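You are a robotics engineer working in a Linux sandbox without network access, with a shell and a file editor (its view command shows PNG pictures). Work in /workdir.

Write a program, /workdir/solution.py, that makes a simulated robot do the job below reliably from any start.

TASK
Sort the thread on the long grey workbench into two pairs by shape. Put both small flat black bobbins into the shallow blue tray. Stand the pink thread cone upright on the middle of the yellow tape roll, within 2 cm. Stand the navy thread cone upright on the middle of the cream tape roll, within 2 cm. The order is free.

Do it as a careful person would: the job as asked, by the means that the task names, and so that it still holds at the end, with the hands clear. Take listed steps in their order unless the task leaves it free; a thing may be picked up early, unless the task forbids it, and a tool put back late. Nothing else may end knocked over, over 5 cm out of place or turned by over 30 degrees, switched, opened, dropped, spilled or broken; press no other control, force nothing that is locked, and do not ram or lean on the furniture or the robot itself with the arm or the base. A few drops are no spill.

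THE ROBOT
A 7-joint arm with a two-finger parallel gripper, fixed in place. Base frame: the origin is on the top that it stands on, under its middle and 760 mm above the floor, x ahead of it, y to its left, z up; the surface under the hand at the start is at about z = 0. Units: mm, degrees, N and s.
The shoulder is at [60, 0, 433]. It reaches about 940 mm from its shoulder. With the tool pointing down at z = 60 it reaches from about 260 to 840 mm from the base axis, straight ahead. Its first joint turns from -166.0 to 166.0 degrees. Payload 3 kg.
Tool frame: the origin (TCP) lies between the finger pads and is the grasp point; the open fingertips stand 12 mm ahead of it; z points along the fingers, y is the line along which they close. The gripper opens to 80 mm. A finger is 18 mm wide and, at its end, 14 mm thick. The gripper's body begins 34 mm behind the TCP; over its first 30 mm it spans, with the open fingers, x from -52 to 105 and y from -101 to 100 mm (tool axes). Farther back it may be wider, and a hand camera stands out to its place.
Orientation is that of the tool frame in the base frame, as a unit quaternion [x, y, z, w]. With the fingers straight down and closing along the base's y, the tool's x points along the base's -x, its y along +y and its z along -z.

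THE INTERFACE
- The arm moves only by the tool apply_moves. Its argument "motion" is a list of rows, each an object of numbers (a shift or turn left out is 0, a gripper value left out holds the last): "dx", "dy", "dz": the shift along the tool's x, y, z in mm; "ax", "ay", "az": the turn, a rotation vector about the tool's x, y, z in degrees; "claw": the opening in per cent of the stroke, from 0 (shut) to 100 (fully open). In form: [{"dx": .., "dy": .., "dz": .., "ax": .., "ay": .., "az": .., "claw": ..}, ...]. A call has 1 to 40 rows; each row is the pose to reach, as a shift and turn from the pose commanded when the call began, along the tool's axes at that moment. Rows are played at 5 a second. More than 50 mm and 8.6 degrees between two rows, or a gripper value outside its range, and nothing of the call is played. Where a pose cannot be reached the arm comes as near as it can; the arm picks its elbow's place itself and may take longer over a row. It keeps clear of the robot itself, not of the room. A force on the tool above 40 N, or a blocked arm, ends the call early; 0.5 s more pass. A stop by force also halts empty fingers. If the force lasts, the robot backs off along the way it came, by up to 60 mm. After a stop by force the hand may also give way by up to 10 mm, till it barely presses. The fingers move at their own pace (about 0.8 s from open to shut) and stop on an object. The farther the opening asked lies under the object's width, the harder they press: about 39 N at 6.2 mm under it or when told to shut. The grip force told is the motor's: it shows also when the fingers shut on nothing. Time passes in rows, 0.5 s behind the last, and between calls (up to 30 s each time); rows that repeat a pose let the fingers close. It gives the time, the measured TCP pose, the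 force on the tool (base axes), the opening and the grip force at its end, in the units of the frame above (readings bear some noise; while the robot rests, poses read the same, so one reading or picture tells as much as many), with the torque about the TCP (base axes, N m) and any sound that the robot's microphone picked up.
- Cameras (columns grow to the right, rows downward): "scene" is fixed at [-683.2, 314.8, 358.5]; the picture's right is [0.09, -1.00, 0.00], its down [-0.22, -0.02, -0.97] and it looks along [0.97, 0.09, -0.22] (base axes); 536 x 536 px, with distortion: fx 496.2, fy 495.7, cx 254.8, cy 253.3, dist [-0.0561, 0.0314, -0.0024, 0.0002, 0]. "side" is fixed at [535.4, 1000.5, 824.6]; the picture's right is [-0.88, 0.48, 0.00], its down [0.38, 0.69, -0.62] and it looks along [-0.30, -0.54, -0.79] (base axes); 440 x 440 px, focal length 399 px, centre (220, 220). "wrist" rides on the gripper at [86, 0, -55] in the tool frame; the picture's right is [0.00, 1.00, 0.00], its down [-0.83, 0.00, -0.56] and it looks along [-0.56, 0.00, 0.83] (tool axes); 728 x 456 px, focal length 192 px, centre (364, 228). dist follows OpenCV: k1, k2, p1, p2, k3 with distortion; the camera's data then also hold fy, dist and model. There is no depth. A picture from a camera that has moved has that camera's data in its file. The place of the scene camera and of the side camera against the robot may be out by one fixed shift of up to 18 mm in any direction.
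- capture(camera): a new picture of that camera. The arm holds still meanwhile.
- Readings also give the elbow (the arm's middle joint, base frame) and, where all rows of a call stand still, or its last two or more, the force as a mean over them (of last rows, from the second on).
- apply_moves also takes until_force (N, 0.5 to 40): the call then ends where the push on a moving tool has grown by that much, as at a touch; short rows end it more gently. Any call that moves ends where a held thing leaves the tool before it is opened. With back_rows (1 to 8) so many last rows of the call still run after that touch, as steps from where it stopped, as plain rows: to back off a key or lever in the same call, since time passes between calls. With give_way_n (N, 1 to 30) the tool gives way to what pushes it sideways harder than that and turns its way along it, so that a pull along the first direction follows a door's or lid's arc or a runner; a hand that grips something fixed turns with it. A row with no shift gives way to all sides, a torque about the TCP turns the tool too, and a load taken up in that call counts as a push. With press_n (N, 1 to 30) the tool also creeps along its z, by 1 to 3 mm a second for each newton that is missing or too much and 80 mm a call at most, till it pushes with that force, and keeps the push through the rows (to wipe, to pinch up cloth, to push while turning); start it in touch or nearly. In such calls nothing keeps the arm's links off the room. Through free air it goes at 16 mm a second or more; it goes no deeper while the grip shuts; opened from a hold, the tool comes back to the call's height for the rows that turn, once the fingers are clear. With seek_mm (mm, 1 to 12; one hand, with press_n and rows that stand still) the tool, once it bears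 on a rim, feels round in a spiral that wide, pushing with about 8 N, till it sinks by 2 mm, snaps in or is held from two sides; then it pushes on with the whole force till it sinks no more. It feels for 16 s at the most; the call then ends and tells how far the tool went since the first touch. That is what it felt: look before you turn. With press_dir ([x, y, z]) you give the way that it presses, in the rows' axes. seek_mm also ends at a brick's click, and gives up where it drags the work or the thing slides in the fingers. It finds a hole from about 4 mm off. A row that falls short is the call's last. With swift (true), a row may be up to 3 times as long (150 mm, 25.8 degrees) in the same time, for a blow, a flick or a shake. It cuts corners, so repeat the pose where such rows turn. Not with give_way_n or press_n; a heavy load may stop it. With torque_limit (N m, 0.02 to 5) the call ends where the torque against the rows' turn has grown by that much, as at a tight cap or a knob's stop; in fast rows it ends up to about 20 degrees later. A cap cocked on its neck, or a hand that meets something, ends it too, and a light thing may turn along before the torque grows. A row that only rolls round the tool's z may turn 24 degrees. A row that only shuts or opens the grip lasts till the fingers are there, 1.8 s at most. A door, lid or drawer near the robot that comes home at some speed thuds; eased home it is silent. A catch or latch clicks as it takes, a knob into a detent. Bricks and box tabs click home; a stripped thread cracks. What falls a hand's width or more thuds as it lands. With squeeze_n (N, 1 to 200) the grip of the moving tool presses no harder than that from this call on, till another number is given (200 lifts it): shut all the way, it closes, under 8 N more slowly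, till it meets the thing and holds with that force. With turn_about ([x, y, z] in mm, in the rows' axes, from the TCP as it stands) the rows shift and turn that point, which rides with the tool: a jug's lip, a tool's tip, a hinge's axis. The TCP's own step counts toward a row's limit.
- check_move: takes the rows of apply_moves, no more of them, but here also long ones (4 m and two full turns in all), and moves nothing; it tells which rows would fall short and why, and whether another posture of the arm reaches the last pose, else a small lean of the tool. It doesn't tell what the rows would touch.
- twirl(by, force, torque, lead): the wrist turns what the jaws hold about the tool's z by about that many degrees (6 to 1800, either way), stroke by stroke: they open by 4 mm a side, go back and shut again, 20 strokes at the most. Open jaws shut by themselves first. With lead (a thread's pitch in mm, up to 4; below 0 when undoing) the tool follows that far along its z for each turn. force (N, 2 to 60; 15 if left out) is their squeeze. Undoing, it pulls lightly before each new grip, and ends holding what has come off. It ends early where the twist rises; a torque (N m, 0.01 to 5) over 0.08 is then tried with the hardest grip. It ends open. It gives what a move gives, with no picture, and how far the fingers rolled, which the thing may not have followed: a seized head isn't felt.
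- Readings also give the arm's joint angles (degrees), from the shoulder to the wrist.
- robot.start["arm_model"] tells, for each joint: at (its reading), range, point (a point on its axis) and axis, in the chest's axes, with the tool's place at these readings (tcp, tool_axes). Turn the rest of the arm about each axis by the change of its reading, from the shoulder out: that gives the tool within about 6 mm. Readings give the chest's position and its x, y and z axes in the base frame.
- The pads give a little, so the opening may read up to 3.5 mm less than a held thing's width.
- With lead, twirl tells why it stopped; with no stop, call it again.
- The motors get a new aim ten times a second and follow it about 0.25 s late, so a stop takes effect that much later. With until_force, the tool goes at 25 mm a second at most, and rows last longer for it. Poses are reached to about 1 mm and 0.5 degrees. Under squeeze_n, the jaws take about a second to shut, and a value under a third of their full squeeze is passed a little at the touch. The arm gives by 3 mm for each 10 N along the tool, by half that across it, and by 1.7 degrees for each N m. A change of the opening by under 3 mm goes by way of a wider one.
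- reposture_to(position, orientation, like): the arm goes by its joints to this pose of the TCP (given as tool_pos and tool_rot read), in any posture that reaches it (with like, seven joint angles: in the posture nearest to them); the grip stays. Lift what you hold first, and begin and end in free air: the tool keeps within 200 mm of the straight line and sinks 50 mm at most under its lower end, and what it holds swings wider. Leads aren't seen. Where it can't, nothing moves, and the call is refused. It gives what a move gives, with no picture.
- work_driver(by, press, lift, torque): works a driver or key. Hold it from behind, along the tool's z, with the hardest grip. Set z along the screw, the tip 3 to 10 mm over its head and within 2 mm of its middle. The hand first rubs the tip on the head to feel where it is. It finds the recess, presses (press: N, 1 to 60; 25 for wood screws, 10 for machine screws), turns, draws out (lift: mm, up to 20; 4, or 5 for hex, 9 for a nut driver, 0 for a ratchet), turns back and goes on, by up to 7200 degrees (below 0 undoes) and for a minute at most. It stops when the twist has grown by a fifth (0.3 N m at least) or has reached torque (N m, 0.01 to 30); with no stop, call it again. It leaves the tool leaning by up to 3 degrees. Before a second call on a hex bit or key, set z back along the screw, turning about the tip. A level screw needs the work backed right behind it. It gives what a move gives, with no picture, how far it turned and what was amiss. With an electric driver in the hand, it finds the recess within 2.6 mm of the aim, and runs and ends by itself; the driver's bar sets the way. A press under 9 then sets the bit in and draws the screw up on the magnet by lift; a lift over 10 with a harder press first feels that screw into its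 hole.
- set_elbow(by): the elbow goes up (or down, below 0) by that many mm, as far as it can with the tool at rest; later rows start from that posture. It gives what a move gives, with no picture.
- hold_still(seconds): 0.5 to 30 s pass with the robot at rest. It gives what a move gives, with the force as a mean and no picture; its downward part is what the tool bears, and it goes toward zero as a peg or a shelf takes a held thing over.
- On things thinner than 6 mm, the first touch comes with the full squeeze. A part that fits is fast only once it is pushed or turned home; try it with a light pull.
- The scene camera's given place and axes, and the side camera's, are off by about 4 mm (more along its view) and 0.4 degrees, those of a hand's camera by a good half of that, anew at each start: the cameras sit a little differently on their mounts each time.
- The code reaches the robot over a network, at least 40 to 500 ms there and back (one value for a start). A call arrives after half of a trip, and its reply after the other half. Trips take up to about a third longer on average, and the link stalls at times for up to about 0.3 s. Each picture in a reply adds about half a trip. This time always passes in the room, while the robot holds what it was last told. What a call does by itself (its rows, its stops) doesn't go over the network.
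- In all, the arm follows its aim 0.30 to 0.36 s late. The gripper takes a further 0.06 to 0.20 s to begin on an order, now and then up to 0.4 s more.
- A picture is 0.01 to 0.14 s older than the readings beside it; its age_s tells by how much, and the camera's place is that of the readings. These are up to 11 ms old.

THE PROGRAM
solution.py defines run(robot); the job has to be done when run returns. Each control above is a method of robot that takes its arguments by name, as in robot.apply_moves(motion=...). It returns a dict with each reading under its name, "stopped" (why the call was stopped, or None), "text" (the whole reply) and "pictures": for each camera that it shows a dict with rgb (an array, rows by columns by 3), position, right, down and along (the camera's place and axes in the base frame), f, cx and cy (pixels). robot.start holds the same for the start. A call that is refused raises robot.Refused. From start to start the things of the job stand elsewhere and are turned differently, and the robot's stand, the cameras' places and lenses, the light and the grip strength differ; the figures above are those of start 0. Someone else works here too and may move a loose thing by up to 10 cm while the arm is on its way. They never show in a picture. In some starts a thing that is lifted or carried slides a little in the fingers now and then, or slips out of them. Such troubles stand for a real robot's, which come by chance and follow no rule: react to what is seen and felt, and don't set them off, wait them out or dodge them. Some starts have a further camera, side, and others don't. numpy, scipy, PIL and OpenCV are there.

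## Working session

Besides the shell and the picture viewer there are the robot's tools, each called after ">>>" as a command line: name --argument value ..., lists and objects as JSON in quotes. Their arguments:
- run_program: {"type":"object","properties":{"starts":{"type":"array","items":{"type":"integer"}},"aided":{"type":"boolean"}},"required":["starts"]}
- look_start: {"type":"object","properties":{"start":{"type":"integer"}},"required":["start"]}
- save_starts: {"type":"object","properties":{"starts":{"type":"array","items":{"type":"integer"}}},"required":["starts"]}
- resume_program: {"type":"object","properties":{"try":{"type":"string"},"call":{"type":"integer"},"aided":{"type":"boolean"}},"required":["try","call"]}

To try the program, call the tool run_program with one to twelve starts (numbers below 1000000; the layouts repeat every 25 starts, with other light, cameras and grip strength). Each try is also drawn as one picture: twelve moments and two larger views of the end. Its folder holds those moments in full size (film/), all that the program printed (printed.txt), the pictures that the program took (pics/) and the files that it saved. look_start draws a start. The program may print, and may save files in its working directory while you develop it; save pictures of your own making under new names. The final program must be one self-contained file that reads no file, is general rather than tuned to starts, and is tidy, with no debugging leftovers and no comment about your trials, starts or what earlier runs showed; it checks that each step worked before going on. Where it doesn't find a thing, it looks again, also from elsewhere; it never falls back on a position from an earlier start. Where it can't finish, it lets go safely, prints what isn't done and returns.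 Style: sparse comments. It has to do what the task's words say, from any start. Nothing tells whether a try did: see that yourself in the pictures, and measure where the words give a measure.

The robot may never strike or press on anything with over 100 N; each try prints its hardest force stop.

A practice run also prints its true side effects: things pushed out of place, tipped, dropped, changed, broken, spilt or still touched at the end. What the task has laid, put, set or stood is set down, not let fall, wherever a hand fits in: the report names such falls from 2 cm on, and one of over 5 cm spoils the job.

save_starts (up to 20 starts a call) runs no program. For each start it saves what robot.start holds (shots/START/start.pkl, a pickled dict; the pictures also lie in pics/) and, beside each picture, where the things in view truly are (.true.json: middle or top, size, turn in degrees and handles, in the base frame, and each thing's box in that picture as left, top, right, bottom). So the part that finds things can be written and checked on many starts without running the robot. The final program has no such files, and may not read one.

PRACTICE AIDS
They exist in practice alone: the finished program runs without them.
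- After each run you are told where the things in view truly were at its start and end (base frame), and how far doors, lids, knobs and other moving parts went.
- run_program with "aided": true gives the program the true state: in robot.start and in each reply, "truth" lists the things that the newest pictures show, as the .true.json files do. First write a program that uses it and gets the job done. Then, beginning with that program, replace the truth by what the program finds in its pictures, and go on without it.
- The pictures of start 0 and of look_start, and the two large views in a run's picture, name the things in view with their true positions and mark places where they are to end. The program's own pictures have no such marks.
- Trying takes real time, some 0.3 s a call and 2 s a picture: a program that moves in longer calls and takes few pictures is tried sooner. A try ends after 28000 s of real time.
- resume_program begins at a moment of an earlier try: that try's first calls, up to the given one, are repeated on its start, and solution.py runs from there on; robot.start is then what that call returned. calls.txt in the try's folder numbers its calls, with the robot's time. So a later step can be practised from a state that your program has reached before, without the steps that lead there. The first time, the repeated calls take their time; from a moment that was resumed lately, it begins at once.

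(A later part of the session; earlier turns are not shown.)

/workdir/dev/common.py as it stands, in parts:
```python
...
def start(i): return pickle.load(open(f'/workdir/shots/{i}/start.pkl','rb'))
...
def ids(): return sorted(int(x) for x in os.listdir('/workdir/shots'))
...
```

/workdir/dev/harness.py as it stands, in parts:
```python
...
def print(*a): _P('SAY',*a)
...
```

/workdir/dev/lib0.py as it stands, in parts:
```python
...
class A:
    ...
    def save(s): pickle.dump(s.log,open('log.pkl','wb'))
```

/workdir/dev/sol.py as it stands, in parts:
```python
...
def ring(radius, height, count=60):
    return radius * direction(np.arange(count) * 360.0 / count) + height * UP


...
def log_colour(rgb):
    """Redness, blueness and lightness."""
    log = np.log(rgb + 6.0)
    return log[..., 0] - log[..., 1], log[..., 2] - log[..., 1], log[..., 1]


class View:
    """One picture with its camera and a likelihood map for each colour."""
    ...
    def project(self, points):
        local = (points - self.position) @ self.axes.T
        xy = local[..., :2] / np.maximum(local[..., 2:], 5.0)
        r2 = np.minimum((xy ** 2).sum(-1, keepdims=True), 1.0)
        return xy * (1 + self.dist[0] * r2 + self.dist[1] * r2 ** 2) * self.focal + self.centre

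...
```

>>> run_program --starts '[312,313,314,315,316,317,318,319,320,321,322,323]'

```text
start 312: the program ran to its end; ended at 215 s after 128 calls; force stops 0; side effects: none; picture: runs/036_start312/film.png
truly, at the start (base frame, mm): full bobbin middle [239.0, 294.0, 5.0], turned 138.0 degrees; bobbin tray top [476.0, 269.0, 2.0], turned 35.0 degrees; full bobbin middle [439.0, 9.0, 5.0], turned 19.0 degrees; pink thread cone middle [325.0, 266.0, 55.0], turned 40.0 degrees; yellow tape roll middle [262.0, 124.0, 7.0], turned -104.0 degrees; navy thread cone middle [906.0, 59.0, 55.0], turned 13.0 degrees; masking tape roll middle [747.0, 263.0, 23.0], turned 161.0 degrees; bobbin tray middle [476.0, 269.0, 8.0], turned 35.0 degrees; thread spool middle [501.0, 100.0, 22.0], turned 0.0 degrees
truly, at the end (base frame, mm): full bobbin middle [469.0, 280.0, 9.0], turned -164.0 degrees; bobbin tray top [476.0, 269.0, 2.0], turned 35.0 degrees; full bobbin middle [485.0, 260.0, 9.0], turned -57.0 degrees; pink thread cone middle [262.0, 124.0, 68.0], turned 28.0 degrees; yellow tape roll middle [262.0, 124.0, 7.0], turned -104.0 degrees; navy thread cone middle [747.0, 263.0, 99.0], turned 21.0 degrees; masking tape roll middle [747.0, 263.0, 23.0], turned 161.0 degrees; thread spool middle [501.0, 100.0, 22.0], turned 0.0 degrees; bobbin tray middle [476.0, 269.0, 8.0], turned 35.0 degrees
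Done: both bobbins lie in the tray and both cones stand on their rolls.

start 313: the program ran to its end; ended at 197 s after 143 calls; force stops 0; side effects: none; picture: runs/036_start313/film.png
truly, at the start (base frame, mm): full bobbin middle [127.0, -226.0, 5.0], turned -10.0 degrees; bobbin tray top [535.0, -196.0, 2.0], turned -35.0 degrees; full bobbin middle [447.0, -598.0, 5.0], turned 76.0 degrees; pink thread cone middle [221.0, -309.0, 55.0], turned 40.0 degrees; yellow tape roll middle [229.0, 4.0, 7.0], turned 171.0 degrees; navy thread cone middle [603.0, -649.0, 55.0], turned 125.0 degrees; masking tape roll middle [752.0, -471.0, 23.0], turned 71.0 degrees; bobbin tray middle [535.0, -196.0, 8.0], turned -35.0 degrees; thread spool middle [385.0, -315.0, 22.0], turned -45.0 degrees
truly, at the end (base frame, mm): full bobbin middle [543.0, -185.0, 9.0], turned 95.0 degrees; bobbin tray top [535.0, -197.0, 2.0], turned -35.0 degrees; full bobbin middle [527.0, -207.0, 9.0], turned -164.0 degrees; pink thread cone middle [228.0, 5.0, 68.0], turned 100.0 degrees; yellow tape roll middle [229.0, 4.0, 7.0], turned 171.0 degrees; navy thread cone middle [751.0, -471.0, 99.0], turned 140.0 degrees; masking tape roll middle [752.0, -471.0, 23.0], turned 71.0 degrees; thread spool middle [385.0, -315.0, 22.0], turned -45.0 degrees; bobbin tray middle [535.0, -197.0, 8.0], turned -35.0 degrees
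Done: both bobbins lie in the tray and both cones stand on their rolls.

start 314: the program ran to its end; ended at 278 s after 172 calls; force stops 0; side effects: none; picture: runs/036_start314/film.png
truly, at the start (base frame, mm): full bobbin middle [349.0, 175.0, 5.0], turned 74.0 degrees; bobbin tray top [404.0, 272.0, 2.0], turned -114.0 degrees; full bobbin middle [719.0, 119.0, 5.0], turned 118.0 degrees; pink thread cone middle [333.0, 91.0, 55.0], turned 100.0 degrees; yellow tape roll middle [170.0, 289.0, 7.0], turned -73.0 degrees; navy thread cone middle [745.0, 222.0, 55.0], turned -70.0 degrees; masking tape roll middle [680.0, 429.0, 23.0], turned 0.0 degrees; thread spool middle [500.0, 269.0, 22.0], turned 0.0 degrees; bobbin tray middle [404.0, 272.0, 8.0], turned -114.0 degrees
truly, at the end (base frame, mm): full bobbin middle [349.0, 175.0, 5.0], turned 74.0 degrees; bobbin tray top [404.0, 272.0, 2.0], turned -114.0 degrees; full bobbin middle [719.0, 119.0, 5.0], turned 118.0 degrees; pink thread cone middle [333.0, 91.0, 55.0], turned 100.0 degrees; yellow tape roll middle [170.0, 289.0, 7.0], turned -73.0 degrees; navy thread cone middle [745.0, 222.0, 55.0], turned -70.0 degrees; masking tape roll middle [680.0, 429.0, 23.0], turned 0.0 degrees; thread spool middle [500.0, 269.0, 22.0], turned 0.0 degrees; bobbin tray middle [404.0, 272.0, 8.0], turned -114.0 degrees
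Not done: the first bobbin is not seen in the tray.
Not done: the second bobbin is not seen in the tray.
Not done: the pink cone is not seen upright on the yellow roll.
Not done: the navy cone is not seen upright on the cream roll.

start 315: the program ran to its end; ended at 188 s after 137 calls; force stops 0; side effects: none; picture: runs/036_start315/film.png
truly, at the start (base frame, mm): full bobbin middle [351.0, 133.0, 5.0], turned -29.0 degrees; bobbin tray top [550.0, 386.0, 2.0], turned 0.0 degrees; full bobbin middle [634.0, 62.0, 5.0], turned 154.0 degrees; pink thread cone middle [213.0, 220.0, 55.0], turned 58.0 degrees; yellow tape roll middle [370.0, 396.0, 7.0], turned 0.0 degrees; navy thread cone middle [893.0, 208.0, 55.0], turned 59.0 degrees; masking tape roll middle [768.0, 206.0, 23.0], turned -162.0 degrees; thread spool middle [550.0, 236.0, 22.0], turned 0.0 degrees; bobbin tray middle [550.0, 386.0, 8.0], turned 0.0 degrees
truly, at the end (base frame, mm): full bobbin middle [550.0, 372.0, 9.0], turned 14.0 degrees; bobbin tray top [550.0, 386.0, 2.0], turned 0.0 degrees; full bobbin middle [550.0, 401.0, 9.0], turned -122.0 degrees; pink thread cone middle [371.0, 397.0, 68.0], turned 67.0 degrees; yellow tape roll middle [370.0, 396.0, 7.0], turned 0.0 degrees; navy thread cone middle [769.0, 206.0, 99.0], turned 59.0 degrees; masking tape roll middle [768.0, 206.0, 23.0], turned -163.0 degrees; thread spool middle [550.0, 236.0, 22.0], turned 0.0 degrees; bobbin tray middle [550.0, 386.0, 8.0], turned 0.0 degrees
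Done: both bobbins lie in the tray and both cones stand on their rolls.

start 316: the program ran to its end; ended at 170 s after 125 calls; force stops 0; side effects: none; picture: runs/036_start316/film.png
truly, at the start (base frame, mm): full bobbin middle [243.0, -642.0, 5.0], turned -44.0 degrees; bobbin tray top [214.0, -508.0, 2.0], turned 167.0 degrees; full bobbin middle [133.0, -460.0, 5.0], turned 134.0 degrees; pink thread cone middle [494.0, -716.0, 55.0], turned 76.0 degrees; yellow tape roll middle [445.0, -499.0, 7.0], turned -122.0 degrees; navy thread cone middle [262.0, -344.0, 55.0], turned 149.0 degrees; masking tape roll middle [19.0, -210.0, 23.0], turned 97.0 degrees; thread spool middle [308.0, -450.0, 22.0], turned 135.0 degrees; bobbin tray middle [214.0, -508.0, 8.0], turned 167.0 degrees
truly, at the end (base frame, mm): full bobbin middle [215.0, -493.0, 9.0], turned -75.0 degrees; bobbin tray top [214.0, -508.0, 2.0], turned 167.0 degrees; full bobbin middle [211.0, -519.0, 9.0], turned 51.0 degrees; pink thread cone middle [446.0, -500.0, 68.0], turned 84.0 degrees; yellow tape roll middle [446.0, -500.0, 7.0], turned -122.0 degrees; navy thread cone middle [19.0, -210.0, 99.0], turned 107.0 degrees; masking tape roll middle [19.0, -210.0, 23.0], turned 97.0 degrees; thread spool middle [308.0, -450.0, 22.0], turned 135.0 degrees; bobbin tray middle [214.0, -508.0, 8.0], turned 167.0 degrees
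Done: both bobbins lie in the tray and both cones stand on their rolls.

start 317: the program ran to its end; ended at 263 s after 154 calls; force stops 0; side effects: none; picture: runs/036_start317/film.png
truly, at the start (base frame, mm): full bobbin middle [-8.0, 278.0, 5.0], turned -168.0 degrees; bobbin tray top [190.0, 658.0, 2.0], turned 45.0 degrees; full bobbin middle [351.0, 584.0, 5.0], turned 20.0 degrees; pink thread cone middle [417.0, 494.0, 55.0], turned 168.0 degrees; yellow tape roll middle [111.0, 334.0, 7.0], turned -168.0 degrees; navy thread cone middle [485.0, 699.0, 55.0], turned -60.0 degrees; masking tape roll middle [311.0, 793.0, 23.0], turned 45.0 degrees
truly, at the end (base frame, mm): full bobbin middle [180.0, 668.0, 9.0], turned 68.0 degrees; bobbin tray top [190.0, 659.0, 2.0], turned 45.0 degrees; full bobbin middle [201.0, 650.0, 9.0], turned 104.0 degrees; pink thread cone middle [111.0, 335.0, 68.0], turned 175.0 degrees; yellow tape roll middle [111.0, 334.0, 7.0], turned -168.0 degrees; navy thread cone middle [311.0, 793.0, 99.0], turned -55.0 degrees; masking tape roll middle [311.0, 793.0, 23.0], turned 45.0 degrees; thread spool middle [296.0, 552.0, 22.0], turned 45.0 degrees; bobbin tray middle [190.0, 659.0, 8.0], turned 45.0 degrees
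Trouble with the navy cone: stopped in row 1: the held thing left the tool; the commanded pose is now the measured one. Looking again.
Done: both bobbins lie in the tray and both cones stand on their rolls.

start 318: the program ran to its end; ended at 227 s after 157 calls; force stops 0; side effects: none; picture: runs/036_start318/film.png
truly, at the start (base frame, mm): full bobbin middle [223.0, 117.0, 5.0], turned -95.0 degrees; bobbin tray top [612.0, -95.0, 2.0], turned -45.0 degrees; full bobbin middle [616.0, -494.0, 5.0], turned -144.0 degrees; pink thread cone middle [366.0, -129.0, 55.0], turned -34.0 degrees; yellow tape roll middle [379.0, -15.0, 7.0], turned 43.0 degrees; navy thread cone middle [684.0, -466.0, 55.0], turned 143.0 degrees; masking tape roll middle [747.0, -215.0, 23.0], turned -45.0 degrees; thread spool middle [506.0, -201.0, 22.0], turned -45.0 degrees; bobbin tray middle [612.0, -95.0, 8.0], turned -45.0 degrees
truly, at the end (base frame, mm): full bobbin middle [623.0, -85.0, 9.0], turned -80.0 degrees; bobbin tray top [613.0, -94.0, 2.0], turned -45.0 degrees; full bobbin middle [602.0, -104.0, 9.0], turned -59.0 degrees; pink thread cone middle [380.0, -16.0, 68.0], turned -16.0 degrees; yellow tape roll middle [379.0, -16.0, 7.0], turned 43.0 degrees; navy thread cone middle [747.0, -214.0, 99.0], turned 164.0 degrees; masking tape roll middle [747.0, -215.0, 23.0], turned -45.0 degrees; thread spool middle [506.0, -201.0, 22.0], turned -45.0 degrees; bobbin tray middle [613.0, -94.0, 8.0], turned -45.0 degrees
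Trouble with the first bobbin: stopped in row 10: the held thing left the tool; the commanded pose is now the measured one. Looking again.
Done: both bobbins lie in the tray and both cones stand on their rolls.

start 319: the program ran to its end; ended at 370 s after 254 calls; force stops 0; side effects: none; picture: runs/036_start319/film.png
truly, at the start (base frame, mm): full bobbin middle [285.0, 105.0, 5.0], turned 148.0 degrees; bobbin tray top [474.0, 618.0, 2.0], turned -118.0 degrees; full bobbin middle [614.0, 204.0, 5.0], turned 139.0 degrees; pink thread cone middle [583.0, 271.0, 55.0], turned -146.0 degrees; yellow tape roll middle [429.0, 173.0, 7.0], turned -79.0 degrees; navy thread cone middle [537.0, 361.0, 55.0], turned -136.0 degrees; masking tape roll middle [671.0, 578.0, 23.0], turned -10.0 degrees; bobbin tray middle [474.0, 618.0, 8.0], turned -118.0 degrees; thread spool middle [454.0, 312.0, 22.0], turned 45.0 degrees
truly, at the end (base frame, mm): full bobbin middle [483.0, 614.0, 9.0], turned 93.0 degrees; bobbin tray top [474.0, 619.0, 2.0], turned -118.0 degrees; full bobbin middle [461.0, 625.0, 9.0], turned 50.0 degrees; pink thread cone middle [430.0, 174.0, 68.0], turned 169.0 degrees; yellow tape roll middle [429.0, 173.0, 7.0], turned -79.0 degrees; navy thread cone middle [610.0, 595.0, 99.0], turned -124.0 degrees; masking tape roll middle [611.0, 595.0, 23.0], turned -9.0 degrees; thread spool middle [454.0, 312.0, 22.0], turned 45.0 degrees; bobbin tray middle [474.0, 619.0, 8.0], turned -118.0 degrees
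Trouble with the first bobbin: stopped in row 31: the held thing left the tool; the commanded pose is now the measured one. Looking again.
Trouble: the hand met something on its way down to the first bobbin. Looking again.
Trouble with the second bobbin: stopped in row 13: the held thing left the tool; the commanded pose is now the measured one. Looking again.
Trouble with the navy cone: stopped in row 8: the held thing left the tool; the commanded pose is now the measured one. Looking again.
Done: both bobbins lie in the tray and both cones stand on their rolls.

start 320: the program ran to its end; ended at 207 s after 132 calls; force stops 0; side effects: none; picture: runs/036_start320/film.png
truly, at the start (base frame, mm): full bobbin middle [548.0, 294.0, 5.0], turned 172.0 degrees; bobbin tray top [653.0, 125.0, 2.0], turned -135.0 degrees; full bobbin middle [305.0, 249.0, 5.0], turned -37.0 degrees; pink thread cone middle [554.0, 436.0, 55.0], turned 19.0 degrees; yellow tape roll middle [738.0, 352.0, 7.0], turned 75.0 degrees; navy thread cone middle [451.0, 229.0, 55.0], turned 26.0 degrees; masking tape roll middle [429.0, 8.0, 23.0], turned -106.0 degrees; thread spool middle [547.0, 231.0, 22.0], turned -135.0 degrees
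truly, at the end (base frame, mm): full bobbin middle [644.0, 132.0, 9.0], turned -127.0 degrees; bobbin tray top [654.0, 125.0, 2.0], turned -135.0 degrees; full bobbin middle [664.0, 114.0, 9.0], turned -112.0 degrees; pink thread cone middle [739.0, 353.0, 68.0], turned 5.0 degrees; yellow tape roll middle [739.0, 352.0, 7.0], turned 75.0 degrees; navy thread cone middle [429.0, 8.0, 99.0], turned 3.0 degrees; masking tape roll middle [429.0, 8.0, 23.0], turned -106.0 degrees; bobbin tray middle [654.0, 125.0, 8.0], turned -135.0 degrees; thread spool middle [547.0, 231.0, 22.0], turned -135.0 degrees
Done: both bobbins lie in the tray and both cones stand on their rolls.

start 321: the program ran to its end; ended at 212 s after 127 calls; force stops 0; side effects: none; picture: runs/036_start321/film.png
truly, at the start (base frame, mm): full bobbin middle [836.0, 45.0, 5.0], turned 9.0 degrees; bobbin tray top [433.0, -299.0, 2.0], turned -153.0 degrees; full bobbin middle [659.0, -181.0, 5.0], turned -145.0 degrees; pink thread cone middle [571.0, -215.0, 55.0], turned 74.0 degrees; yellow tape roll middle [837.0, -77.0, 7.0], turned 49.0 degrees; navy thread cone middle [350.0, -131.0, 55.0], turned -53.0 degrees; masking tape roll middle [186.0, -268.0, 23.0], turned 131.0 degrees; thread spool middle [600.0, -140.0, 22.0], turned 180.0 degrees
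truly, at the end (base frame, mm): full bobbin middle [426.0, -288.0, 9.0], turned -5.0 degrees; bobbin tray top [433.0, -299.0, 2.0], turned -153.0 degrees; full bobbin middle [437.0, -311.0, 9.0], turned 155.0 degrees; pink thread cone middle [839.0, -76.0, 68.0], turned 142.0 degrees; yellow tape roll middle [838.0, -76.0, 7.0], turned 49.0 degrees; navy thread cone middle [186.0, -268.0, 99.0], turned -91.0 degrees; masking tape roll middle [186.0, -268.0, 23.0], turned 131.0 degrees; thread spool middle [600.0, -140.0, 22.0], turned 180.0 degrees; bobbin tray middle [433.0, -299.0, 8.0], turned -153.0 degrees
Done: both bobbins lie in the tray and both cones stand on their rolls.

start 322: the program ran to its end; ended at 204 s after 136 calls; force stops 0; side effects: none; picture: runs/036_start322/film.png
truly, at the start (base frame, mm): full bobbin middle [672.0, 63.0, 5.0], turned -21.0 degrees; bobbin tray top [567.0, -220.0, 2.0], turned -17.0 degrees; full bobbin middle [255.0, -57.0, 5.0], turned -7.0 degrees; pink thread cone middle [681.0, 142.0, 55.0], turned -102.0 degrees; yellow tape roll middle [929.0, -84.0, 7.0], turned 89.0 degrees; navy thread cone middle [316.0, -198.0, 55.0], turned 141.0 degrees; masking tape roll middle [173.0, -215.0, 23.0], turned -64.0 degrees; bobbin tray middle [567.0, -220.0, 8.0], turned -17.0 degrees; thread spool middle [590.0, -50.0, 22.0], turned 180.0 degrees
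truly, at the end (base frame, mm): full bobbin middle [564.0, -234.0, 9.0], turned 47.0 degrees; bobbin tray top [567.0, -221.0, 2.0], turned -17.0 degrees; full bobbin middle [570.0, -209.0, 9.0], turned 53.0 degrees; pink thread cone middle [931.0, -83.0, 68.0], turned -163.0 degrees; yellow tape roll middle [930.0, -84.0, 7.0], turned 89.0 degrees; navy thread cone middle [173.0, -216.0, 99.0], turned 119.0 degrees; masking tape roll middle [173.0, -215.0, 23.0], turned -64.0 degrees; bobbin tray middle [567.0, -221.0, 8.0], turned -17.0 degrees; thread spool middle [590.0, -50.0, 22.0], turned 180.0 degrees
Done: both bobbins lie in the tray and both cones stand on their rolls.

start 323: the program ran to its end; ended at 238 s after 156 calls; force stops 0; side effects: none; picture: runs/036_start323/film.png
truly, at the start (base frame, mm): full bobbin middle [620.0, 417.0, 5.0], turned -176.0 degrees; bobbin tray top [684.0, 94.0, 2.0], turned -135.0 degrees; full bobbin middle [427.0, 214.0, 5.0], turned 56.0 degrees; pink thread cone middle [565.0, 340.0, 55.0], turned -168.0 degrees; yellow tape roll middle [745.0, 360.0, 7.0], turned 129.0 degrees; navy thread cone middle [347.0, 179.0, 55.0], turned -134.0 degrees; masking tape roll middle [366.0, -15.0, 23.0], turned 160.0 degrees; thread spool middle [578.0, 200.0, 22.0], turned -135.0 degrees
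truly, at the end (base frame, mm): full bobbin middle [673.0, 106.0, 9.0], turned 114.0 degrees; bobbin tray top [684.0, 94.0, 2.0], turned -135.0 degrees; full bobbin middle [693.0, 87.0, 9.0], turned 34.0 degrees; pink thread cone middle [744.0, 360.0, 68.0], turned -173.0 degrees; yellow tape roll middle [744.0, 360.0, 7.0], turned 129.0 degrees; navy thread cone middle [365.0, -15.0, 99.0], turned -159.0 degrees; masking tape roll middle [365.0, -15.0, 23.0], turned 160.0 degrees; bobbin tray middle [684.0, 94.0, 8.0], turned -135.0 degrees; thread spool middle [578.0, 200.0, 22.0], turned -135.0 degrees
Trouble with the navy cone: stopped in row 9: the held thing left the tool; the commanded pose is now the measured one. Looking again.
Done: both bobbins lie in the tray and both cones stand on their rolls.
```

```bash
cd /workdir/runs/036_start314; ls pics/*.png | tr '\n' ' '; python3 - <<'E'
import cv2,glob,numpy as np
W=sorted(glob.glob('pics/*wrist.png'))[1:5]
im=np.vstack([np.hstack([cv2.imread(p) for p in W[i:i+2]]) for i in (0,2)])
cv2.imwrite('/workdir/pics/z.png',im)
E
cat /workdir/dev/show.py
```

```text
pics/000_scene.png pics/000_side.png pics/000_wrist.png pics/001_scene.png pics/002_side.png pics/005_wrist.png pics/009_wrist.png pics/013_wrist.png pics/017_wrist.png pics/020_wrist.png pics/024_wrist.png pics/027_wrist.png pics/033_wrist.png pics/036_wrist.png pics/037_scene.png pics/038_side.png pics/043_wrist.png pics/047_wrist.png pics/052_wrist.png pics/055_wrist.png pics/062_wrist.png pics/066_wrist.png pics/069_wrist.png pics/073_wrist.png pics/076_wrist.png pics/080_wrist.png pics/085_wrist.png pics/088_wrist.png pics/094_wrist.png pics/098_wrist.png pics/101_wrist.png pics/105_wrist.png pics/109_wrist.png pics/113_wrist.png pics/119_wrist.png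 pics/122_wrist.png pics/125_wrist.png pics/129_wrist.png pics/130_scene.png pics/131_side.png pics/135_wrist.png pics/139_wrist.png pics/143_wrist.png pics/147_wrist.png pics/152_wrist.png pics/156_wrist.png pics/159_wrist.png pics/162_wrist.png pics/166_wrist.png pics/169_wrist.png pics/174_wrist.png pics/177_wrist.png pics/183_wrist.png pics/186_wrist.png pics/189_wrist.png pics/193_wrist.png pics/197_wrist.png pics/200_wrist.png import sys,pickle
from sol import *
np.set_printoptions(precision=1,suppress=True,linewidth=200)
def load(run): return pickle.load(open(f'/workdir/runs/{run}/log.pkl','rb'))
def view(e,L=None):
    p=dict(e['pic']); p['rgb']=cv2.imdecode(p['rgb'],1)
    v=View(p,(e['pose'][:3],tool_axes(e['pose']),e['gap']) if e['cam']=='wrist' else None)
    m,t=(e['mount'],e['tint']) if e['mount'] is not None or L is None else (L[-1]['mount'],L[-1]['tint'])
    if e['cam']=='wrist' and m is not None: v.position+=v.hand[1]@m; v.classify(t)
    else: v.classify(bench_tint([v]))
    return v
def things(e):
    T={n:Thing(n,*x) for n,x in e['things'].items()}
    if e['load']: T[e['load'][0]]=in_room(Thing(*e['load']),e['pose'])
    return T
def draw(v,T,k=2,crop=None):
    im=cv2.resize(v.rgb[...,::-1].astype(np.uint8),None,fx=k,fy=k,interpolation=cv2.INTER_CUBIC)
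    for t in T:
        if (t.middle-v.position)@v.axes[2]<20: continue
        for pts,s in t.outlines(v.position):
            for p in v.project(outline_points(v,pts)[0]): cv2.circle(im,tuple(np.round((p+.5)*k-.5).astype(int).tolist()),1,(0,255,0) if s>0 else (0,0,255),-1)
    return im if crop is None else im[crop[1]*k:crop[3]*k,crop[0]*k:crop[2]*k]
if __name__=='__main__':
    L=load(sys.argv[1]); ns=list(map(int,sys.argv[2].split(','))); k=int(sys.argv[3]) if len(sys.argv)>3 else 1
    crop=tuple(map(int,sys.argv[4].split(','))) if len(sys.argv)>4 else None
    ims=[]
    for i,e in enumerate(L):
        if e['n'] in ns:
            nx=dict(L[min(i+1,len(L)-1)]); nx['pose']=e['pose']
            same=(nx['load'] is None)==(e['load'] is None)
            print(e['n'],e['stack'],e['pose']); ims.append(draw(view(e,L),things(nx if same else e).values(),k,crop))
    w=max(1,1500//ims[0].shape[1])
    while len(ims)%w and len(ims)>w: ims.append(ims[0]*0)
    cv2.imwrite('/workdir/pics/z.png',np.vstack([np.hstack(ims[i:i+w]) for i in range(0,len(ims),w)]))
```

View /workdir/pics/z.png

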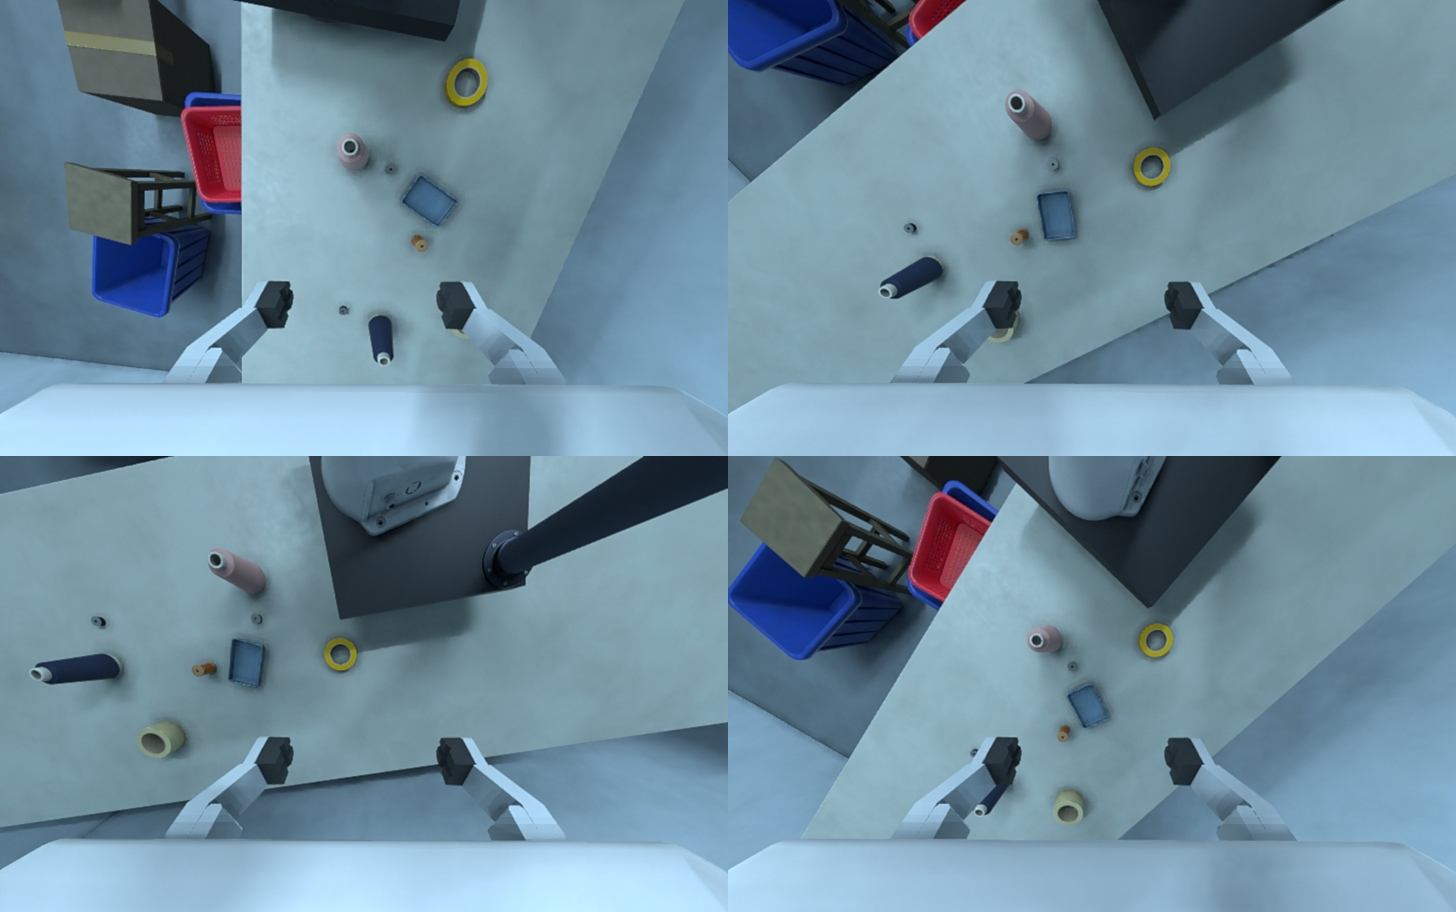

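```bash
cd /workdir/dev; cat common.py; cat ../runs/036_start314/pics/005_wrist.json | head -c 900; echo; python3 - <<'E'
from sol import *
im=cv2.imread('../runs/036_start314/pics/005_wrist.png')[...,::-1].astype(np.float32)
for n,(x,y) in dict(bench=(300,200),bench2=(550,100),floor=(680,250),hand=(300,430)).items(): print(n,np.round(log_colour(im[y-8:y+8,x-8:x+8].mean((0,1))),3))
E
cat ../runs/*/out.txt | grep ' mount ' | sed 's/.*tint//' | tr -d '[]' | sort -u | awk '{print $1,$2}' | sort -n | awk 'NR%3==1' | tr '\n' ';'; ls ../shots | wc -l
```

```text
import pickle,json,glob,os,numpy as np
def start(i): return pickle.load(open(f'/workdir/shots/{i}/start.pkl','rb'))
def truth(i):
    T={}
    for f in glob.glob(f'/workdir/shots/{i}/pics/*.true.json'):
        for t in json.load(open(f))['things']:
            c=t.get('centre',t.get('top')); T[(t['name'],tuple(c[:2]))]=t
    return [(k[0],np.array(k[1]),t['yaw']) for k,t in sorted(T.items())]
def ids(): return sorted(int(x) for x in os.listdir('/workdir/shots'))
import cv2
def proj(p,X):
    d=np.asarray(X,float)-p['position']; z=d@p['along']; x=d@p['right']/z; y=d@p['down']/z
    if p.get('dist') is not None:
        k1,k2,p1,p2,k3=p['dist']; r2=x*x+y*y; g=1+k1*r2+k2*r2**2+k3*r2**3
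        x,y=x*g+2*p1*x*y+p2*(r2+2*x*x),y*g+p1*(r2+2*y*y)+2*p2*x*y
    uv=np.stack([p['f']*x+p['cx'],p.get('fy',p['f'])*y+p['cy']],-1)-0.5
    uv[z<=1]=-1e4
    return uv
def ortho(p,x0,x1,y0,y1,z,s):
    xs=np.arange(x0,x1,s); ys=np.arange(y1,y0,-s)
    X,Y=np.meshgrid(xs,ys); uv=proj(p,np.stack([X,Y,X*0+z],-1)).astype(np.float32)
    return cv2.remap(np.ascontiguousarray(p['rgb'][:,:,::-1]),uv[...,0],uv[...,1],cv2.INTER_LINEAR)
{"position": [376.8, 121.8, 439.4], "right": [-0.1506, 0.9886, 0.0029], "down": [0.9575, 0.1451, 0.249], "along": [0.2458, 0.0402, -0.9685], "f": 191.6, "cx": 364.0, "cy": 228.0, "age_s": 0.045}
bench [-0.212  0.077  5.288]
bench2 [-0.222  0.074  5.002]
floor [-0.277  0.151  5.069]
hand [-0.205  0.12   5.436]
-10. 1.;-8.3 -4.6;-6.9 -7.9;-6.1 -3.2;-5.8 -3.8;-5.5 -1.5;-4. -5.1;-3.6 -4.3;-3. -5.2;-2.5 -5.6;-2.3 -4.2;-2. -6.1;-1.6 -7.4;-1.4 -6.;-1.2 -10.4;-1. -4.1;-0.9 -6.6;-0.6 -5.6;0.1 -10.;0.3 -7.1;0.8 -7.6;1.3 -6.3;1.5 -10.4;2. -6.9;3.4 -11.8;4.5 -9.6;53
```

>>> save_starts --starts '[2000,2001,2002,2003,2004,2005,2006,2007,2008,2009,2010,2011,2012,2013,2014,2015,2016,2017,2018,314]'

```text
shots/2000: start.pkl, pics/000_scene.true.json, pics/000_wrist.true.json, pics/000_side.true.json
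shots/2001: start.pkl, pics/000_scene.true.json, pics/000_wrist.true.json, pics/000_side.true.json
shots/2002: start.pkl, pics/000_scene.true.json, pics/000_wrist.true.json, pics/000_side.true.json
shots/2003: start.pkl, pics/000_scene.true.json, pics/000_wrist.true.json, pics/000_side.true.json
shots/2004: start.pkl, pics/000_scene.true.json, pics/000_wrist.true.json, pics/000_side.true.json
shots/2005: start.pkl, pics/000_scene.true.json, pics/000_wrist.true.json, pics/000_side.true.json
shots/2006: start.pkl, pics/000_scene.true.json, pics/000_wrist.true.json, pics/000_side.true.json
shots/2007: start.pkl, pics/000_scene.true.json, pics/000_wrist.true.json, pics/000_side.true.json
shots/2008: start.pkl, pics/000_scene.true.json, pics/000_wrist.true.json, pics/000_side.true.json
shots/2009: start.pkl, pics/000_scene.true.json, pics/000_wrist.true.json, pics/000_side.true.json
shots/2010: start.pkl, pics/000_scene.true.json, pics/000_wrist.true.json, pics/000_side.true.json
shots/2011: start.pkl, pics/000_scene.true.json, pics/000_wrist.true.json, pics/000_side.true.json
shots/2012: start.pkl, pics/000_scene.true.json, pics/000_wrist.true.json, pics/000_side.true.json
shots/2013: start.pkl, pics/000_scene.true.json, pics/000_wrist.true.json, pics/000_side.true.json
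shots/2014: start.pkl, pics/000_scene.true.json, pics/000_wrist.true.json, pics/000_side.true.json
shots/2015: start.pkl, pics/000_scene.true.json, pics/000_wrist.true.json, pics/000_side.true.json
shots/2016: start.pkl, pics/000_scene.true.json, pics/000_wrist.true.json, pics/000_side.true.json
shots/2017: start.pkl, pics/000_scene.true.json, pics/000_wrist.true.json, pics/000_side.true.json
shots/2018: start.pkl, pics/000_scene.true.json, pics/000_wrist.true.json, pics/000_side.true.json
shots/314: start.pkl, pics/000_scene.true.json, pics/000_wrist.true.json, pics/000_side.true.json
```

>>> save_starts --starts '[2020,2021,2022,2023,2024,2025,2026,2027,2028,2029,2030,2031,2032,2033,2034,2035,2036,2037,2038,2039]'

```text
shots/2020: start.pkl, pics/000_scene.true.json, pics/000_wrist.true.json, pics/000_side.true.json
shots/2021: start.pkl, pics/000_scene.true.json, pics/000_wrist.true.json, pics/000_side.true.json
shots/2022: start.pkl, pics/000_scene.true.json, pics/000_wrist.true.json, pics/000_side.true.json
shots/2023: start.pkl, pics/000_scene.true.json, pics/000_wrist.true.json, pics/000_side.true.json
shots/2024: start.pkl, pics/000_scene.true.json, pics/000_wrist.true.json, pics/000_side.true.json
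shots/2025: start.pkl, pics/000_scene.true.json, pics/000_wrist.true.json, pics/000_side.true.json
shots/2026: start.pkl, pics/000_scene.true.json, pics/000_wrist.true.json, pics/000_side.true.json
shots/2027: start.pkl, pics/000_scene.true.json, pics/000_wrist.true.json, pics/000_side.true.json
shots/2028: start.pkl, pics/000_scene.true.json, pics/000_wrist.true.json, pics/000_side.true.json
shots/2029: start.pkl, pics/000_scene.true.json, pics/000_wrist.true.json, pics/000_side.true.json
shots/2030: start.pkl, pics/000_scene.true.json, pics/000_wrist.true.json, pics/000_side.true.json
shots/2031: start.pkl, pics/000_scene.true.json, pics/000_wrist.true.json, pics/000_side.true.json
shots/2032: start.pkl, pics/000_scene.true.json, pics/000_wrist.true.json, pics/000_side.true.json
shots/2033: start.pkl, pics/000_scene.true.json, pics/000_wrist.true.json, pics/000_side.true.json
shots/2034: start.pkl, pics/000_scene.true.json, pics/000_wrist.true.json, pics/000_side.true.json
shots/2035: start.pkl, pics/000_scene.true.json, pics/000_wrist.true.json, pics/000_side.true.json
shots/2036: start.pkl, pics/000_scene.true.json, pics/000_wrist.true.json, pics/000_side.true.json
shots/2037: start.pkl, pics/000_scene.true.json, pics/000_wrist.true.json, pics/000_side.true.json
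shots/2038: start.pkl, pics/000_scene.true.json, pics/000_wrist.true.json, pics/000_side.true.json
shots/2039: start.pkl, pics/000_scene.true.json, pics/000_wrist.true.json, pics/000_side.true.json
```

>>> save_starts --starts '[2040,2041,2042,2043,2044,2045,2046,2047,2048,2049,2050,2051,2052,2053,2054,2055,2056,2057,2058,2059]'

```text
shots/2040: start.pkl, pics/000_scene.true.json, pics/000_wrist.true.json, pics/000_side.true.json
shots/2041: start.pkl, pics/000_scene.true.json, pics/000_wrist.true.json, pics/000_side.true.json
shots/2042: start.pkl, pics/000_scene.true.json, pics/000_wrist.true.json, pics/000_side.true.json
shots/2043: start.pkl, pics/000_scene.true.json, pics/000_wrist.true.json, pics/000_side.true.json
shots/2044: start.pkl, pics/000_scene.true.json, pics/000_wrist.true.json, pics/000_side.true.json
shots/2045: start.pkl, pics/000_scene.true.json, pics/000_wrist.true.json, pics/000_side.true.json
shots/2046: start.pkl, pics/000_scene.true.json, pics/000_wrist.true.json, pics/000_side.true.json
shots/2047: start.pkl, pics/000_scene.true.json, pics/000_wrist.true.json, pics/000_side.true.json
shots/2048: start.pkl, pics/000_scene.true.json, pics/000_wrist.true.json, pics/000_side.true.json
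shots/2049: start.pkl, pics/000_scene.true.json, pics/000_wrist.true.json, pics/000_side.true.json
shots/2050: start.pkl, pics/000_scene.true.json, pics/000_wrist.true.json, pics/000_side.true.json
shots/2051: start.pkl, pics/000_scene.true.json, pics/000_wrist.true.json, pics/000_side.true.json
shots/2052: start.pkl, pics/000_scene.true.json, pics/000_wrist.true.json, pics/000_side.true.json
shots/2053: start.pkl, pics/000_scene.true.json, pics/000_wrist.true.json, pics/000_side.true.json
shots/2054: start.pkl, pics/000_scene.true.json, pics/000_wrist.true.json, pics/000_side.true.json
shots/2055: start.pkl, pics/000_scene.true.json, pics/000_wrist.true.json, pics/000_side.true.json
shots/2056: start.pkl, pics/000_scene.true.json, pics/000_wrist.true.json, pics/000_side.true.json
shots/2057: start.pkl, pics/000_scene.true.json, pics/000_wrist.true.json, pics/000_side.true.json
shots/2058: start.pkl, pics/000_scene.true.json, pics/000_wrist.true.json, pics/000_side.true.json
shots/2059: start.pkl, pics/000_scene.true.json, pics/000_wrist.true.json, pics/000_side.true.json
```

>>> save_starts --starts '[2060,2061,2062,2063,2064,2065,2066,2067,2068,2069,2070,2071,2072,2073,2074,2075,2076,2077,2078,2079]'

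```text
shots/2060: start.pkl, pics/000_scene.true.json, pics/000_wrist.true.json, pics/000_side.true.json
shots/2061: start.pkl, pics/000_scene.true.json, pics/000_wrist.true.json, pics/000_side.true.json
shots/2062: start.pkl, pics/000_scene.true.json, pics/000_wrist.true.json, pics/000_side.true.json
shots/2063: start.pkl, pics/000_scene.true.json, pics/000_wrist.true.json, pics/000_side.true.json
shots/2064: start.pkl, pics/000_scene.true.json, pics/000_wrist.true.json, pics/000_side.true.json
shots/2065: start.pkl, pics/000_scene.true.json, pics/000_wrist.true.json, pics/000_side.true.json
shots/2066: start.pkl, pics/000_scene.true.json, pics/000_wrist.true.json, pics/000_side.true.json
shots/2067: start.pkl, pics/000_scene.true.json, pics/000_wrist.true.json, pics/000_side.true.json
shots/2068: start.pkl, pics/000_scene.true.json, pics/000_wrist.true.json, pics/000_side.true.json
shots/2069: start.pkl, pics/000_scene.true.json, pics/000_wrist.true.json, pics/000_side.true.json
shots/2070: start.pkl, pics/000_scene.true.json, pics/000_wrist.true.json, pics/000_side.true.json
shots/2071: start.pkl, pics/000_scene.true.json, pics/000_wrist.true.json, pics/000_side.true.json
shots/2072: start.pkl, pics/000_scene.true.json, pics/000_wrist.true.json, pics/000_side.true.json
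shots/2073: start.pkl, pics/000_scene.true.json, pics/000_wrist.true.json, pics/000_side.true.json
shots/2074: start.pkl, pics/000_scene.true.json, pics/000_wrist.true.json, pics/000_side.true.json
shots/2075: start.pkl, pics/000_scene.true.json, pics/000_wrist.true.json, pics/000_side.true.json
shots/2076: start.pkl, pics/000_scene.true.json, pics/000_wrist.true.json, pics/000_side.true.json
shots/2077: start.pkl, pics/000_scene.true.json, pics/000_wrist.true.json, pics/000_side.true.json
shots/2078: start.pkl, pics/000_scene.true.json, pics/000_wrist.true.json, pics/000_side.true.json
shots/2079: start.pkl, pics/000_scene.true.json, pics/000_wrist.true.json, pics/000_side.true.json
```

>>> save_starts --starts '[2080,2081,2082,2083,2084,2085,2086,2087,2088,2089,2090,2091,2092,2093,2094,2095,2096,2097,2098,2099]'

```text
shots/2080: start.pkl, pics/000_scene.true.json, pics/000_wrist.true.json, pics/000_side.true.json
shots/2081: start.pkl, pics/000_scene.true.json, pics/000_wrist.true.json, pics/000_side.true.json
shots/2082: start.pkl, pics/000_scene.true.json, pics/000_wrist.true.json, pics/000_side.true.json
shots/2083: start.pkl, pics/000_scene.true.json, pics/000_wrist.true.json, pics/000_side.true.json
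shots/2084: start.pkl, pics/000_scene.true.json, pics/000_wrist.true.json, pics/000_side.true.json
shots/2085: start.pkl, pics/000_scene.true.json, pics/000_wrist.true.json, pics/000_side.true.json
shots/2086: start.pkl, pics/000_scene.true.json, pics/000_wrist.true.json, pics/000_side.true.json
shots/2087: start.pkl, pics/000_scene.true.json, pics/000_wrist.true.json, pics/000_side.true.json
shots/2088: start.pkl, pics/000_scene.true.json, pics/000_wrist.true.json, pics/000_side.true.json
shots/2089: start.pkl, pics/000_scene.true.json, pics/000_wrist.true.json, pics/000_side.true.json
shots/2090: start.pkl, pics/000_scene.true.json, pics/000_wrist.true.json, pics/000_side.true.json
shots/2091: start.pkl, pics/000_scene.true.json, pics/000_wrist.true.json, pics/000_side.true.json
shots/2092: start.pkl, pics/000_scene.true.json, pics/000_wrist.true.json, pics/000_side.true.json
shots/2093: start.pkl, pics/000_scene.true.json, pics/000_wrist.true.json, pics/000_side.true.json
shots/2094: start.pkl, pics/000_scene.true.json, pics/000_wrist.true.json, pics/000_side.true.json
shots/2095: start.pkl, pics/000_scene.true.json, pics/000_wrist.true.json, pics/000_side.true.json
shots/2096: start.pkl, pics/000_scene.true.json, pics/000_wrist.true.json, pics/000_side.true.json
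shots/2097: start.pkl, pics/000_scene.true.json, pics/000_wrist.true.json, pics/000_side.true.json
shots/2098: start.pkl, pics/000_scene.true.json, pics/000_wrist.true.json, pics/000_side.true.json
shots/2099: start.pkl, pics/000_scene.true.json, pics/000_wrist.true.json, pics/000_side.true.json
```

>>> save_starts --starts '[2100,2101,2102,2103,2104,2105,2106,2107,2108,2109,2110,2111,2112,2113,2114,2115,2116,2117,2118,2119]'

```text
shots/2100: start.pkl, pics/000_scene.true.json, pics/000_wrist.true.json, pics/000_side.true.json
shots/2101: start.pkl, pics/000_scene.true.json, pics/000_wrist.true.json, pics/000_side.true.json
shots/2102: start.pkl, pics/000_scene.true.json, pics/000_wrist.true.json, pics/000_side.true.json
shots/2103: start.pkl, pics/000_scene.true.json, pics/000_wrist.true.json, pics/000_side.true.json
shots/2104: start.pkl, pics/000_scene.true.json, pics/000_wrist.true.json, pics/000_side.true.json
shots/2105: start.pkl, pics/000_scene.true.json, pics/000_wrist.true.json, pics/000_side.true.json
shots/2106: start.pkl, pics/000_scene.true.json, pics/000_wrist.true.json, pics/000_side.true.json
shots/2107: start.pkl, pics/000_scene.true.json, pics/000_wrist.true.json, pics/000_side.true.json
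shots/2108: start.pkl, pics/000_scene.true.json, pics/000_wrist.true.json, pics/000_side.true.json
shots/2109: start.pkl, pics/000_scene.true.json, pics/000_wrist.true.json, pics/000_side.true.json
shots/2110: start.pkl, pics/000_scene.true.json, pics/000_wrist.true.json, pics/000_side.true.json
shots/2111: start.pkl, pics/000_scene.true.json, pics/000_wrist.true.json, pics/000_side.true.json
shots/2112: start.pkl, pics/000_scene.true.json, pics/000_wrist.true.json, pics/000_side.true.json
shots/2113: start.pkl, pics/000_scene.true.json, pics/000_wrist.true.json, pics/000_side.true.json
shots/2114: start.pkl, pics/000_scene.true.json, pics/000_wrist.true.json, pics/000_side.true.json
shots/2115: start.pkl, pics/000_scene.true.json, pics/000_wrist.true.json, pics/000_side.true.json
shots/2116: start.pkl, pics/000_scene.true.json, pics/000_wrist.true.json, pics/000_side.true.json
shots/2117: start.pkl, pics/000_scene.true.json, pics/000_wrist.true.json, pics/000_side.true.json
shots/2118: start.pkl, pics/000_scene.true.json, pics/000_wrist.true.json, pics/000_side.true.json
shots/2119: start.pkl, pics/000_scene.true.json, pics/000_wrist.true.json, pics/000_side.true.json
```

>>> save_starts --starts '[2120,2121,2122,2123,2124,2125,2126,2127,2128,2129,2130,2131,2132,2133,2134,2135,2136,2137,2138,2139]'

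```text
shots/2120: start.pkl, pics/000_scene.true.json, pics/000_wrist.true.json, pics/000_side.true.json
shots/2121: start.pkl, pics/000_scene.true.json, pics/000_wrist.true.json, pics/000_side.true.json
shots/2122: start.pkl, pics/000_scene.true.json, pics/000_wrist.true.json, pics/000_side.true.json
shots/2123: start.pkl, pics/000_scene.true.json, pics/000_wrist.true.json, pics/000_side.true.json
shots/2124: start.pkl, pics/000_scene.true.json, pics/000_wrist.true.json, pics/000_side.true.json
shots/2125: start.pkl, pics/000_scene.true.json, pics/000_wrist.true.json, pics/000_side.true.json
shots/2126: start.pkl, pics/000_scene.true.json, pics/000_wrist.true.json, pics/000_side.true.json
shots/2127: start.pkl, pics/000_scene.true.json, pics/000_wrist.true.json, pics/000_side.true.json
shots/2128: start.pkl, pics/000_scene.true.json, pics/000_wrist.true.json, pics/000_side.true.json
shots/2129: start.pkl, pics/000_scene.true.json, pics/000_wrist.true.json, pics/000_side.true.json
shots/2130: start.pkl, pics/000_scene.true.json, pics/000_wrist.true.json, pics/000_side.true.json
shots/2131: start.pkl, pics/000_scene.true.json, pics/000_wrist.true.json, pics/000_side.true.json
shots/2132: start.pkl, pics/000_scene.true.json, pics/000_wrist.true.json, pics/000_side.true.json
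shots/2133: start.pkl, pics/000_scene.true.json, pics/000_wrist.true.json, pics/000_side.true.json
shots/2134: start.pkl, pics/000_scene.true.json, pics/000_wrist.true.json, pics/000_side.true.json
shots/2135: start.pkl, pics/000_scene.true.json, pics/000_wrist.true.json, pics/000_side.true.json
shots/2136: start.pkl, pics/000_scene.true.json, pics/000_wrist.true.json, pics/000_side.true.json
shots/2137: start.pkl, pics/000_scene.true.json, pics/000_wrist.true.json, pics/000_side.true.json
shots/2138: start.pkl, pics/000_scene.true.json, pics/000_wrist.true.json, pics/000_side.true.json
shots/2139: start.pkl, pics/000_scene.true.json, pics/000_wrist.true.json, pics/000_side.true.json
```

>>> save_starts --starts '[2140,2141,2142,2143,2144,2145,2146,2147,2148,2149,2150,2151,2152,2153,2154,2155,2156,2157,2158,2159]'

```text
shots/2140: start.pkl, pics/000_scene.true.json, pics/000_wrist.true.json, pics/000_side.true.json
shots/2141: start.pkl, pics/000_scene.true.json, pics/000_wrist.true.json, pics/000_side.true.json
shots/2142: start.pkl, pics/000_scene.true.json, pics/000_wrist.true.json, pics/000_side.true.json
shots/2143: start.pkl, pics/000_scene.true.json, pics/000_wrist.true.json, pics/000_side.true.json
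shots/2144: start.pkl, pics/000_scene.true.json, pics/000_wrist.true.json, pics/000_side.true.json
shots/2145: start.pkl, pics/000_scene.true.json, pics/000_wrist.true.json, pics/000_side.true.json
shots/2146: start.pkl, pics/000_scene.true.json, pics/000_wrist.true.json, pics/000_side.true.json
shots/2147: start.pkl, pics/000_scene.true.json, pics/000_wrist.true.json, pics/000_side.true.json
shots/2148: start.pkl, pics/000_scene.true.json, pics/000_wrist.true.json, pics/000_side.true.json
shots/2149: start.pkl, pics/000_scene.true.json, pics/000_wrist.true.json, pics/000_side.true.json
shots/2150: start.pkl, pics/000_scene.true.json, pics/000_wrist.true.json, pics/000_side.true.json
shots/2151: start.pkl, pics/000_scene.true.json, pics/000_wrist.true.json, pics/000_side.true.json
shots/2152: start.pkl, pics/000_scene.true.json, pics/000_wrist.true.json, pics/000_side.true.json
shots/2153: start.pkl, pics/000_scene.true.json, pics/000_wrist.true.json, pics/000_side.true.json
shots/2154: start.pkl, pics/000_scene.true.json, pics/000_wrist.true.json, pics/000_side.true.json
shots/2155: start.pkl, pics/000_scene.true.json, pics/000_wrist.true.json, pics/000_side.true.json
shots/2156: start.pkl, pics/000_scene.true.json, pics/000_wrist.true.json, pics/000_side.true.json
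shots/2157: start.pkl, pics/000_scene.true.json, pics/000_wrist.true.json, pics/000_side.true.json
shots/2158: start.pkl, pics/000_scene.true.json, pics/000_wrist.true.json, pics/000_side.true.json
shots/2159: start.pkl, pics/000_scene.true.json, pics/000_wrist.true.json, pics/000_side.true.json
```

```bash
cd /workdir/dev; cat > t_cast.py <<'E'
from sol import *
from common import start,ids
np.set_printoptions(precision=2,suppress=True,linewidth=200)
R=[]
for i in ids():
    s=start(i); im=np.asarray(s['pictures']['wrist']['rgb'],np.float32)
    h=np.median(im[400:450,150:580].reshape(-1,3),0); g=im[400:450,150:580,1]
    v=View(s['pictures']['wrist']); p=v.project(np.r_[s['tool_pos'][:2],0]+ring(40,0,30)).astype(int)
    b=np.median(v.soft[p[:,1],p[:,0]],0)
    R.append((i,*log_colour(h),*log_colour(b),(g-cv2.GaussianBlur(g,(0,0),2)).std()))
R=np.array(R); np.save('/tmp/cast.npy',R); print(len(R))
for k,n in enumerate(['hand red','hand blue','hand light','bench red','bench blue','bench light','noise'],1):
    o=np.argsort(R[:,k]); print(n,np.percentile(R[:,k],[5,50,95]),'low',[(int(R[j,0]),round(float(R[j,k]),2)) for j in o[:5]],'high',[(int(R[j,0]),round(float(R[j,k]),2)) for j in o[-5:]])
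print(np.percentile(R[:,4:7]-R[:,1:4],[1,5,50,95,99],axis=0))
E
python3 t_cast.py
```

```text
213
hand red [-0.1  -0.03  0.03] low [(314, -0.23), (200, -0.13), (55, -0.12), (30, -0.12), (2001, -0.12)] high [(2137, 0.06), (2034, 0.06), (2065, 0.06), (2057, 0.06), (42, 0.07)]
hand blue [-0.07  0.    0.05] low [(2101, -0.12), (2042, -0.11), (2034, -0.09), (2052, -0.09), (2014, -0.09)] high [(2117, 0.06), (2041, 0.08), (10, 0.08), (2157, 0.09), (314, 0.12)]
hand light [4.61 4.87 5.2 ] low [(8, 4.42), (21, 4.54), (2047, 4.56), (2083, 4.56), (2149, 4.56)] high [(2038, 5.28), (2143, 5.28), (13, 5.32), (1013, 5.33), (156, 5.37)]
bench red [-0.09 -0.02  0.05] low [(2041, -0.19), (2087, -0.17), (2054, -0.16), (2062, -0.15), (2128, -0.15)] high [(2042, 0.1), (42, 0.12), (2094, 0.44), (19, 0.81), (2105, 0.86)]
bench blue [-0.14 -0.06  0.09] low [(2107, -0.57), (81, -0.19), (2076, -0.19), (2101, -0.16), (2034, -0.16)] high [(2094, 0.16), (2054, 0.22), (19, 0.27), (2064, 0.36), (2105, 0.51)]
bench light [4.55 5.01 5.3 ] low [(2030, 3.89), (2054, 4.2), (2105, 4.22), (2066, 4.27), (2064, 4.33)] high [(17, 5.34), (2000, 5.35), (131, 5.36), (2125, 5.39), (192, 5.41)]
noise [0.72 0.76 3.56] low [(2007, 0.71), (16, 0.71), (2141, 0.71), (2102, 0.72), (2050, 0.72)] high [(2096, 5.01), (2097, 6.16), (2030, 6.43), (2047, 6.67), (2021, 14.6)]
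[[-0.13 -0.16 -0.87]
 [-0.02 -0.08 -0.39]
 [ 0.02 -0.06  0.15]
 [ 0.06  0.08  0.4 ]
 [ 0.4   0.28  0.43]]
```

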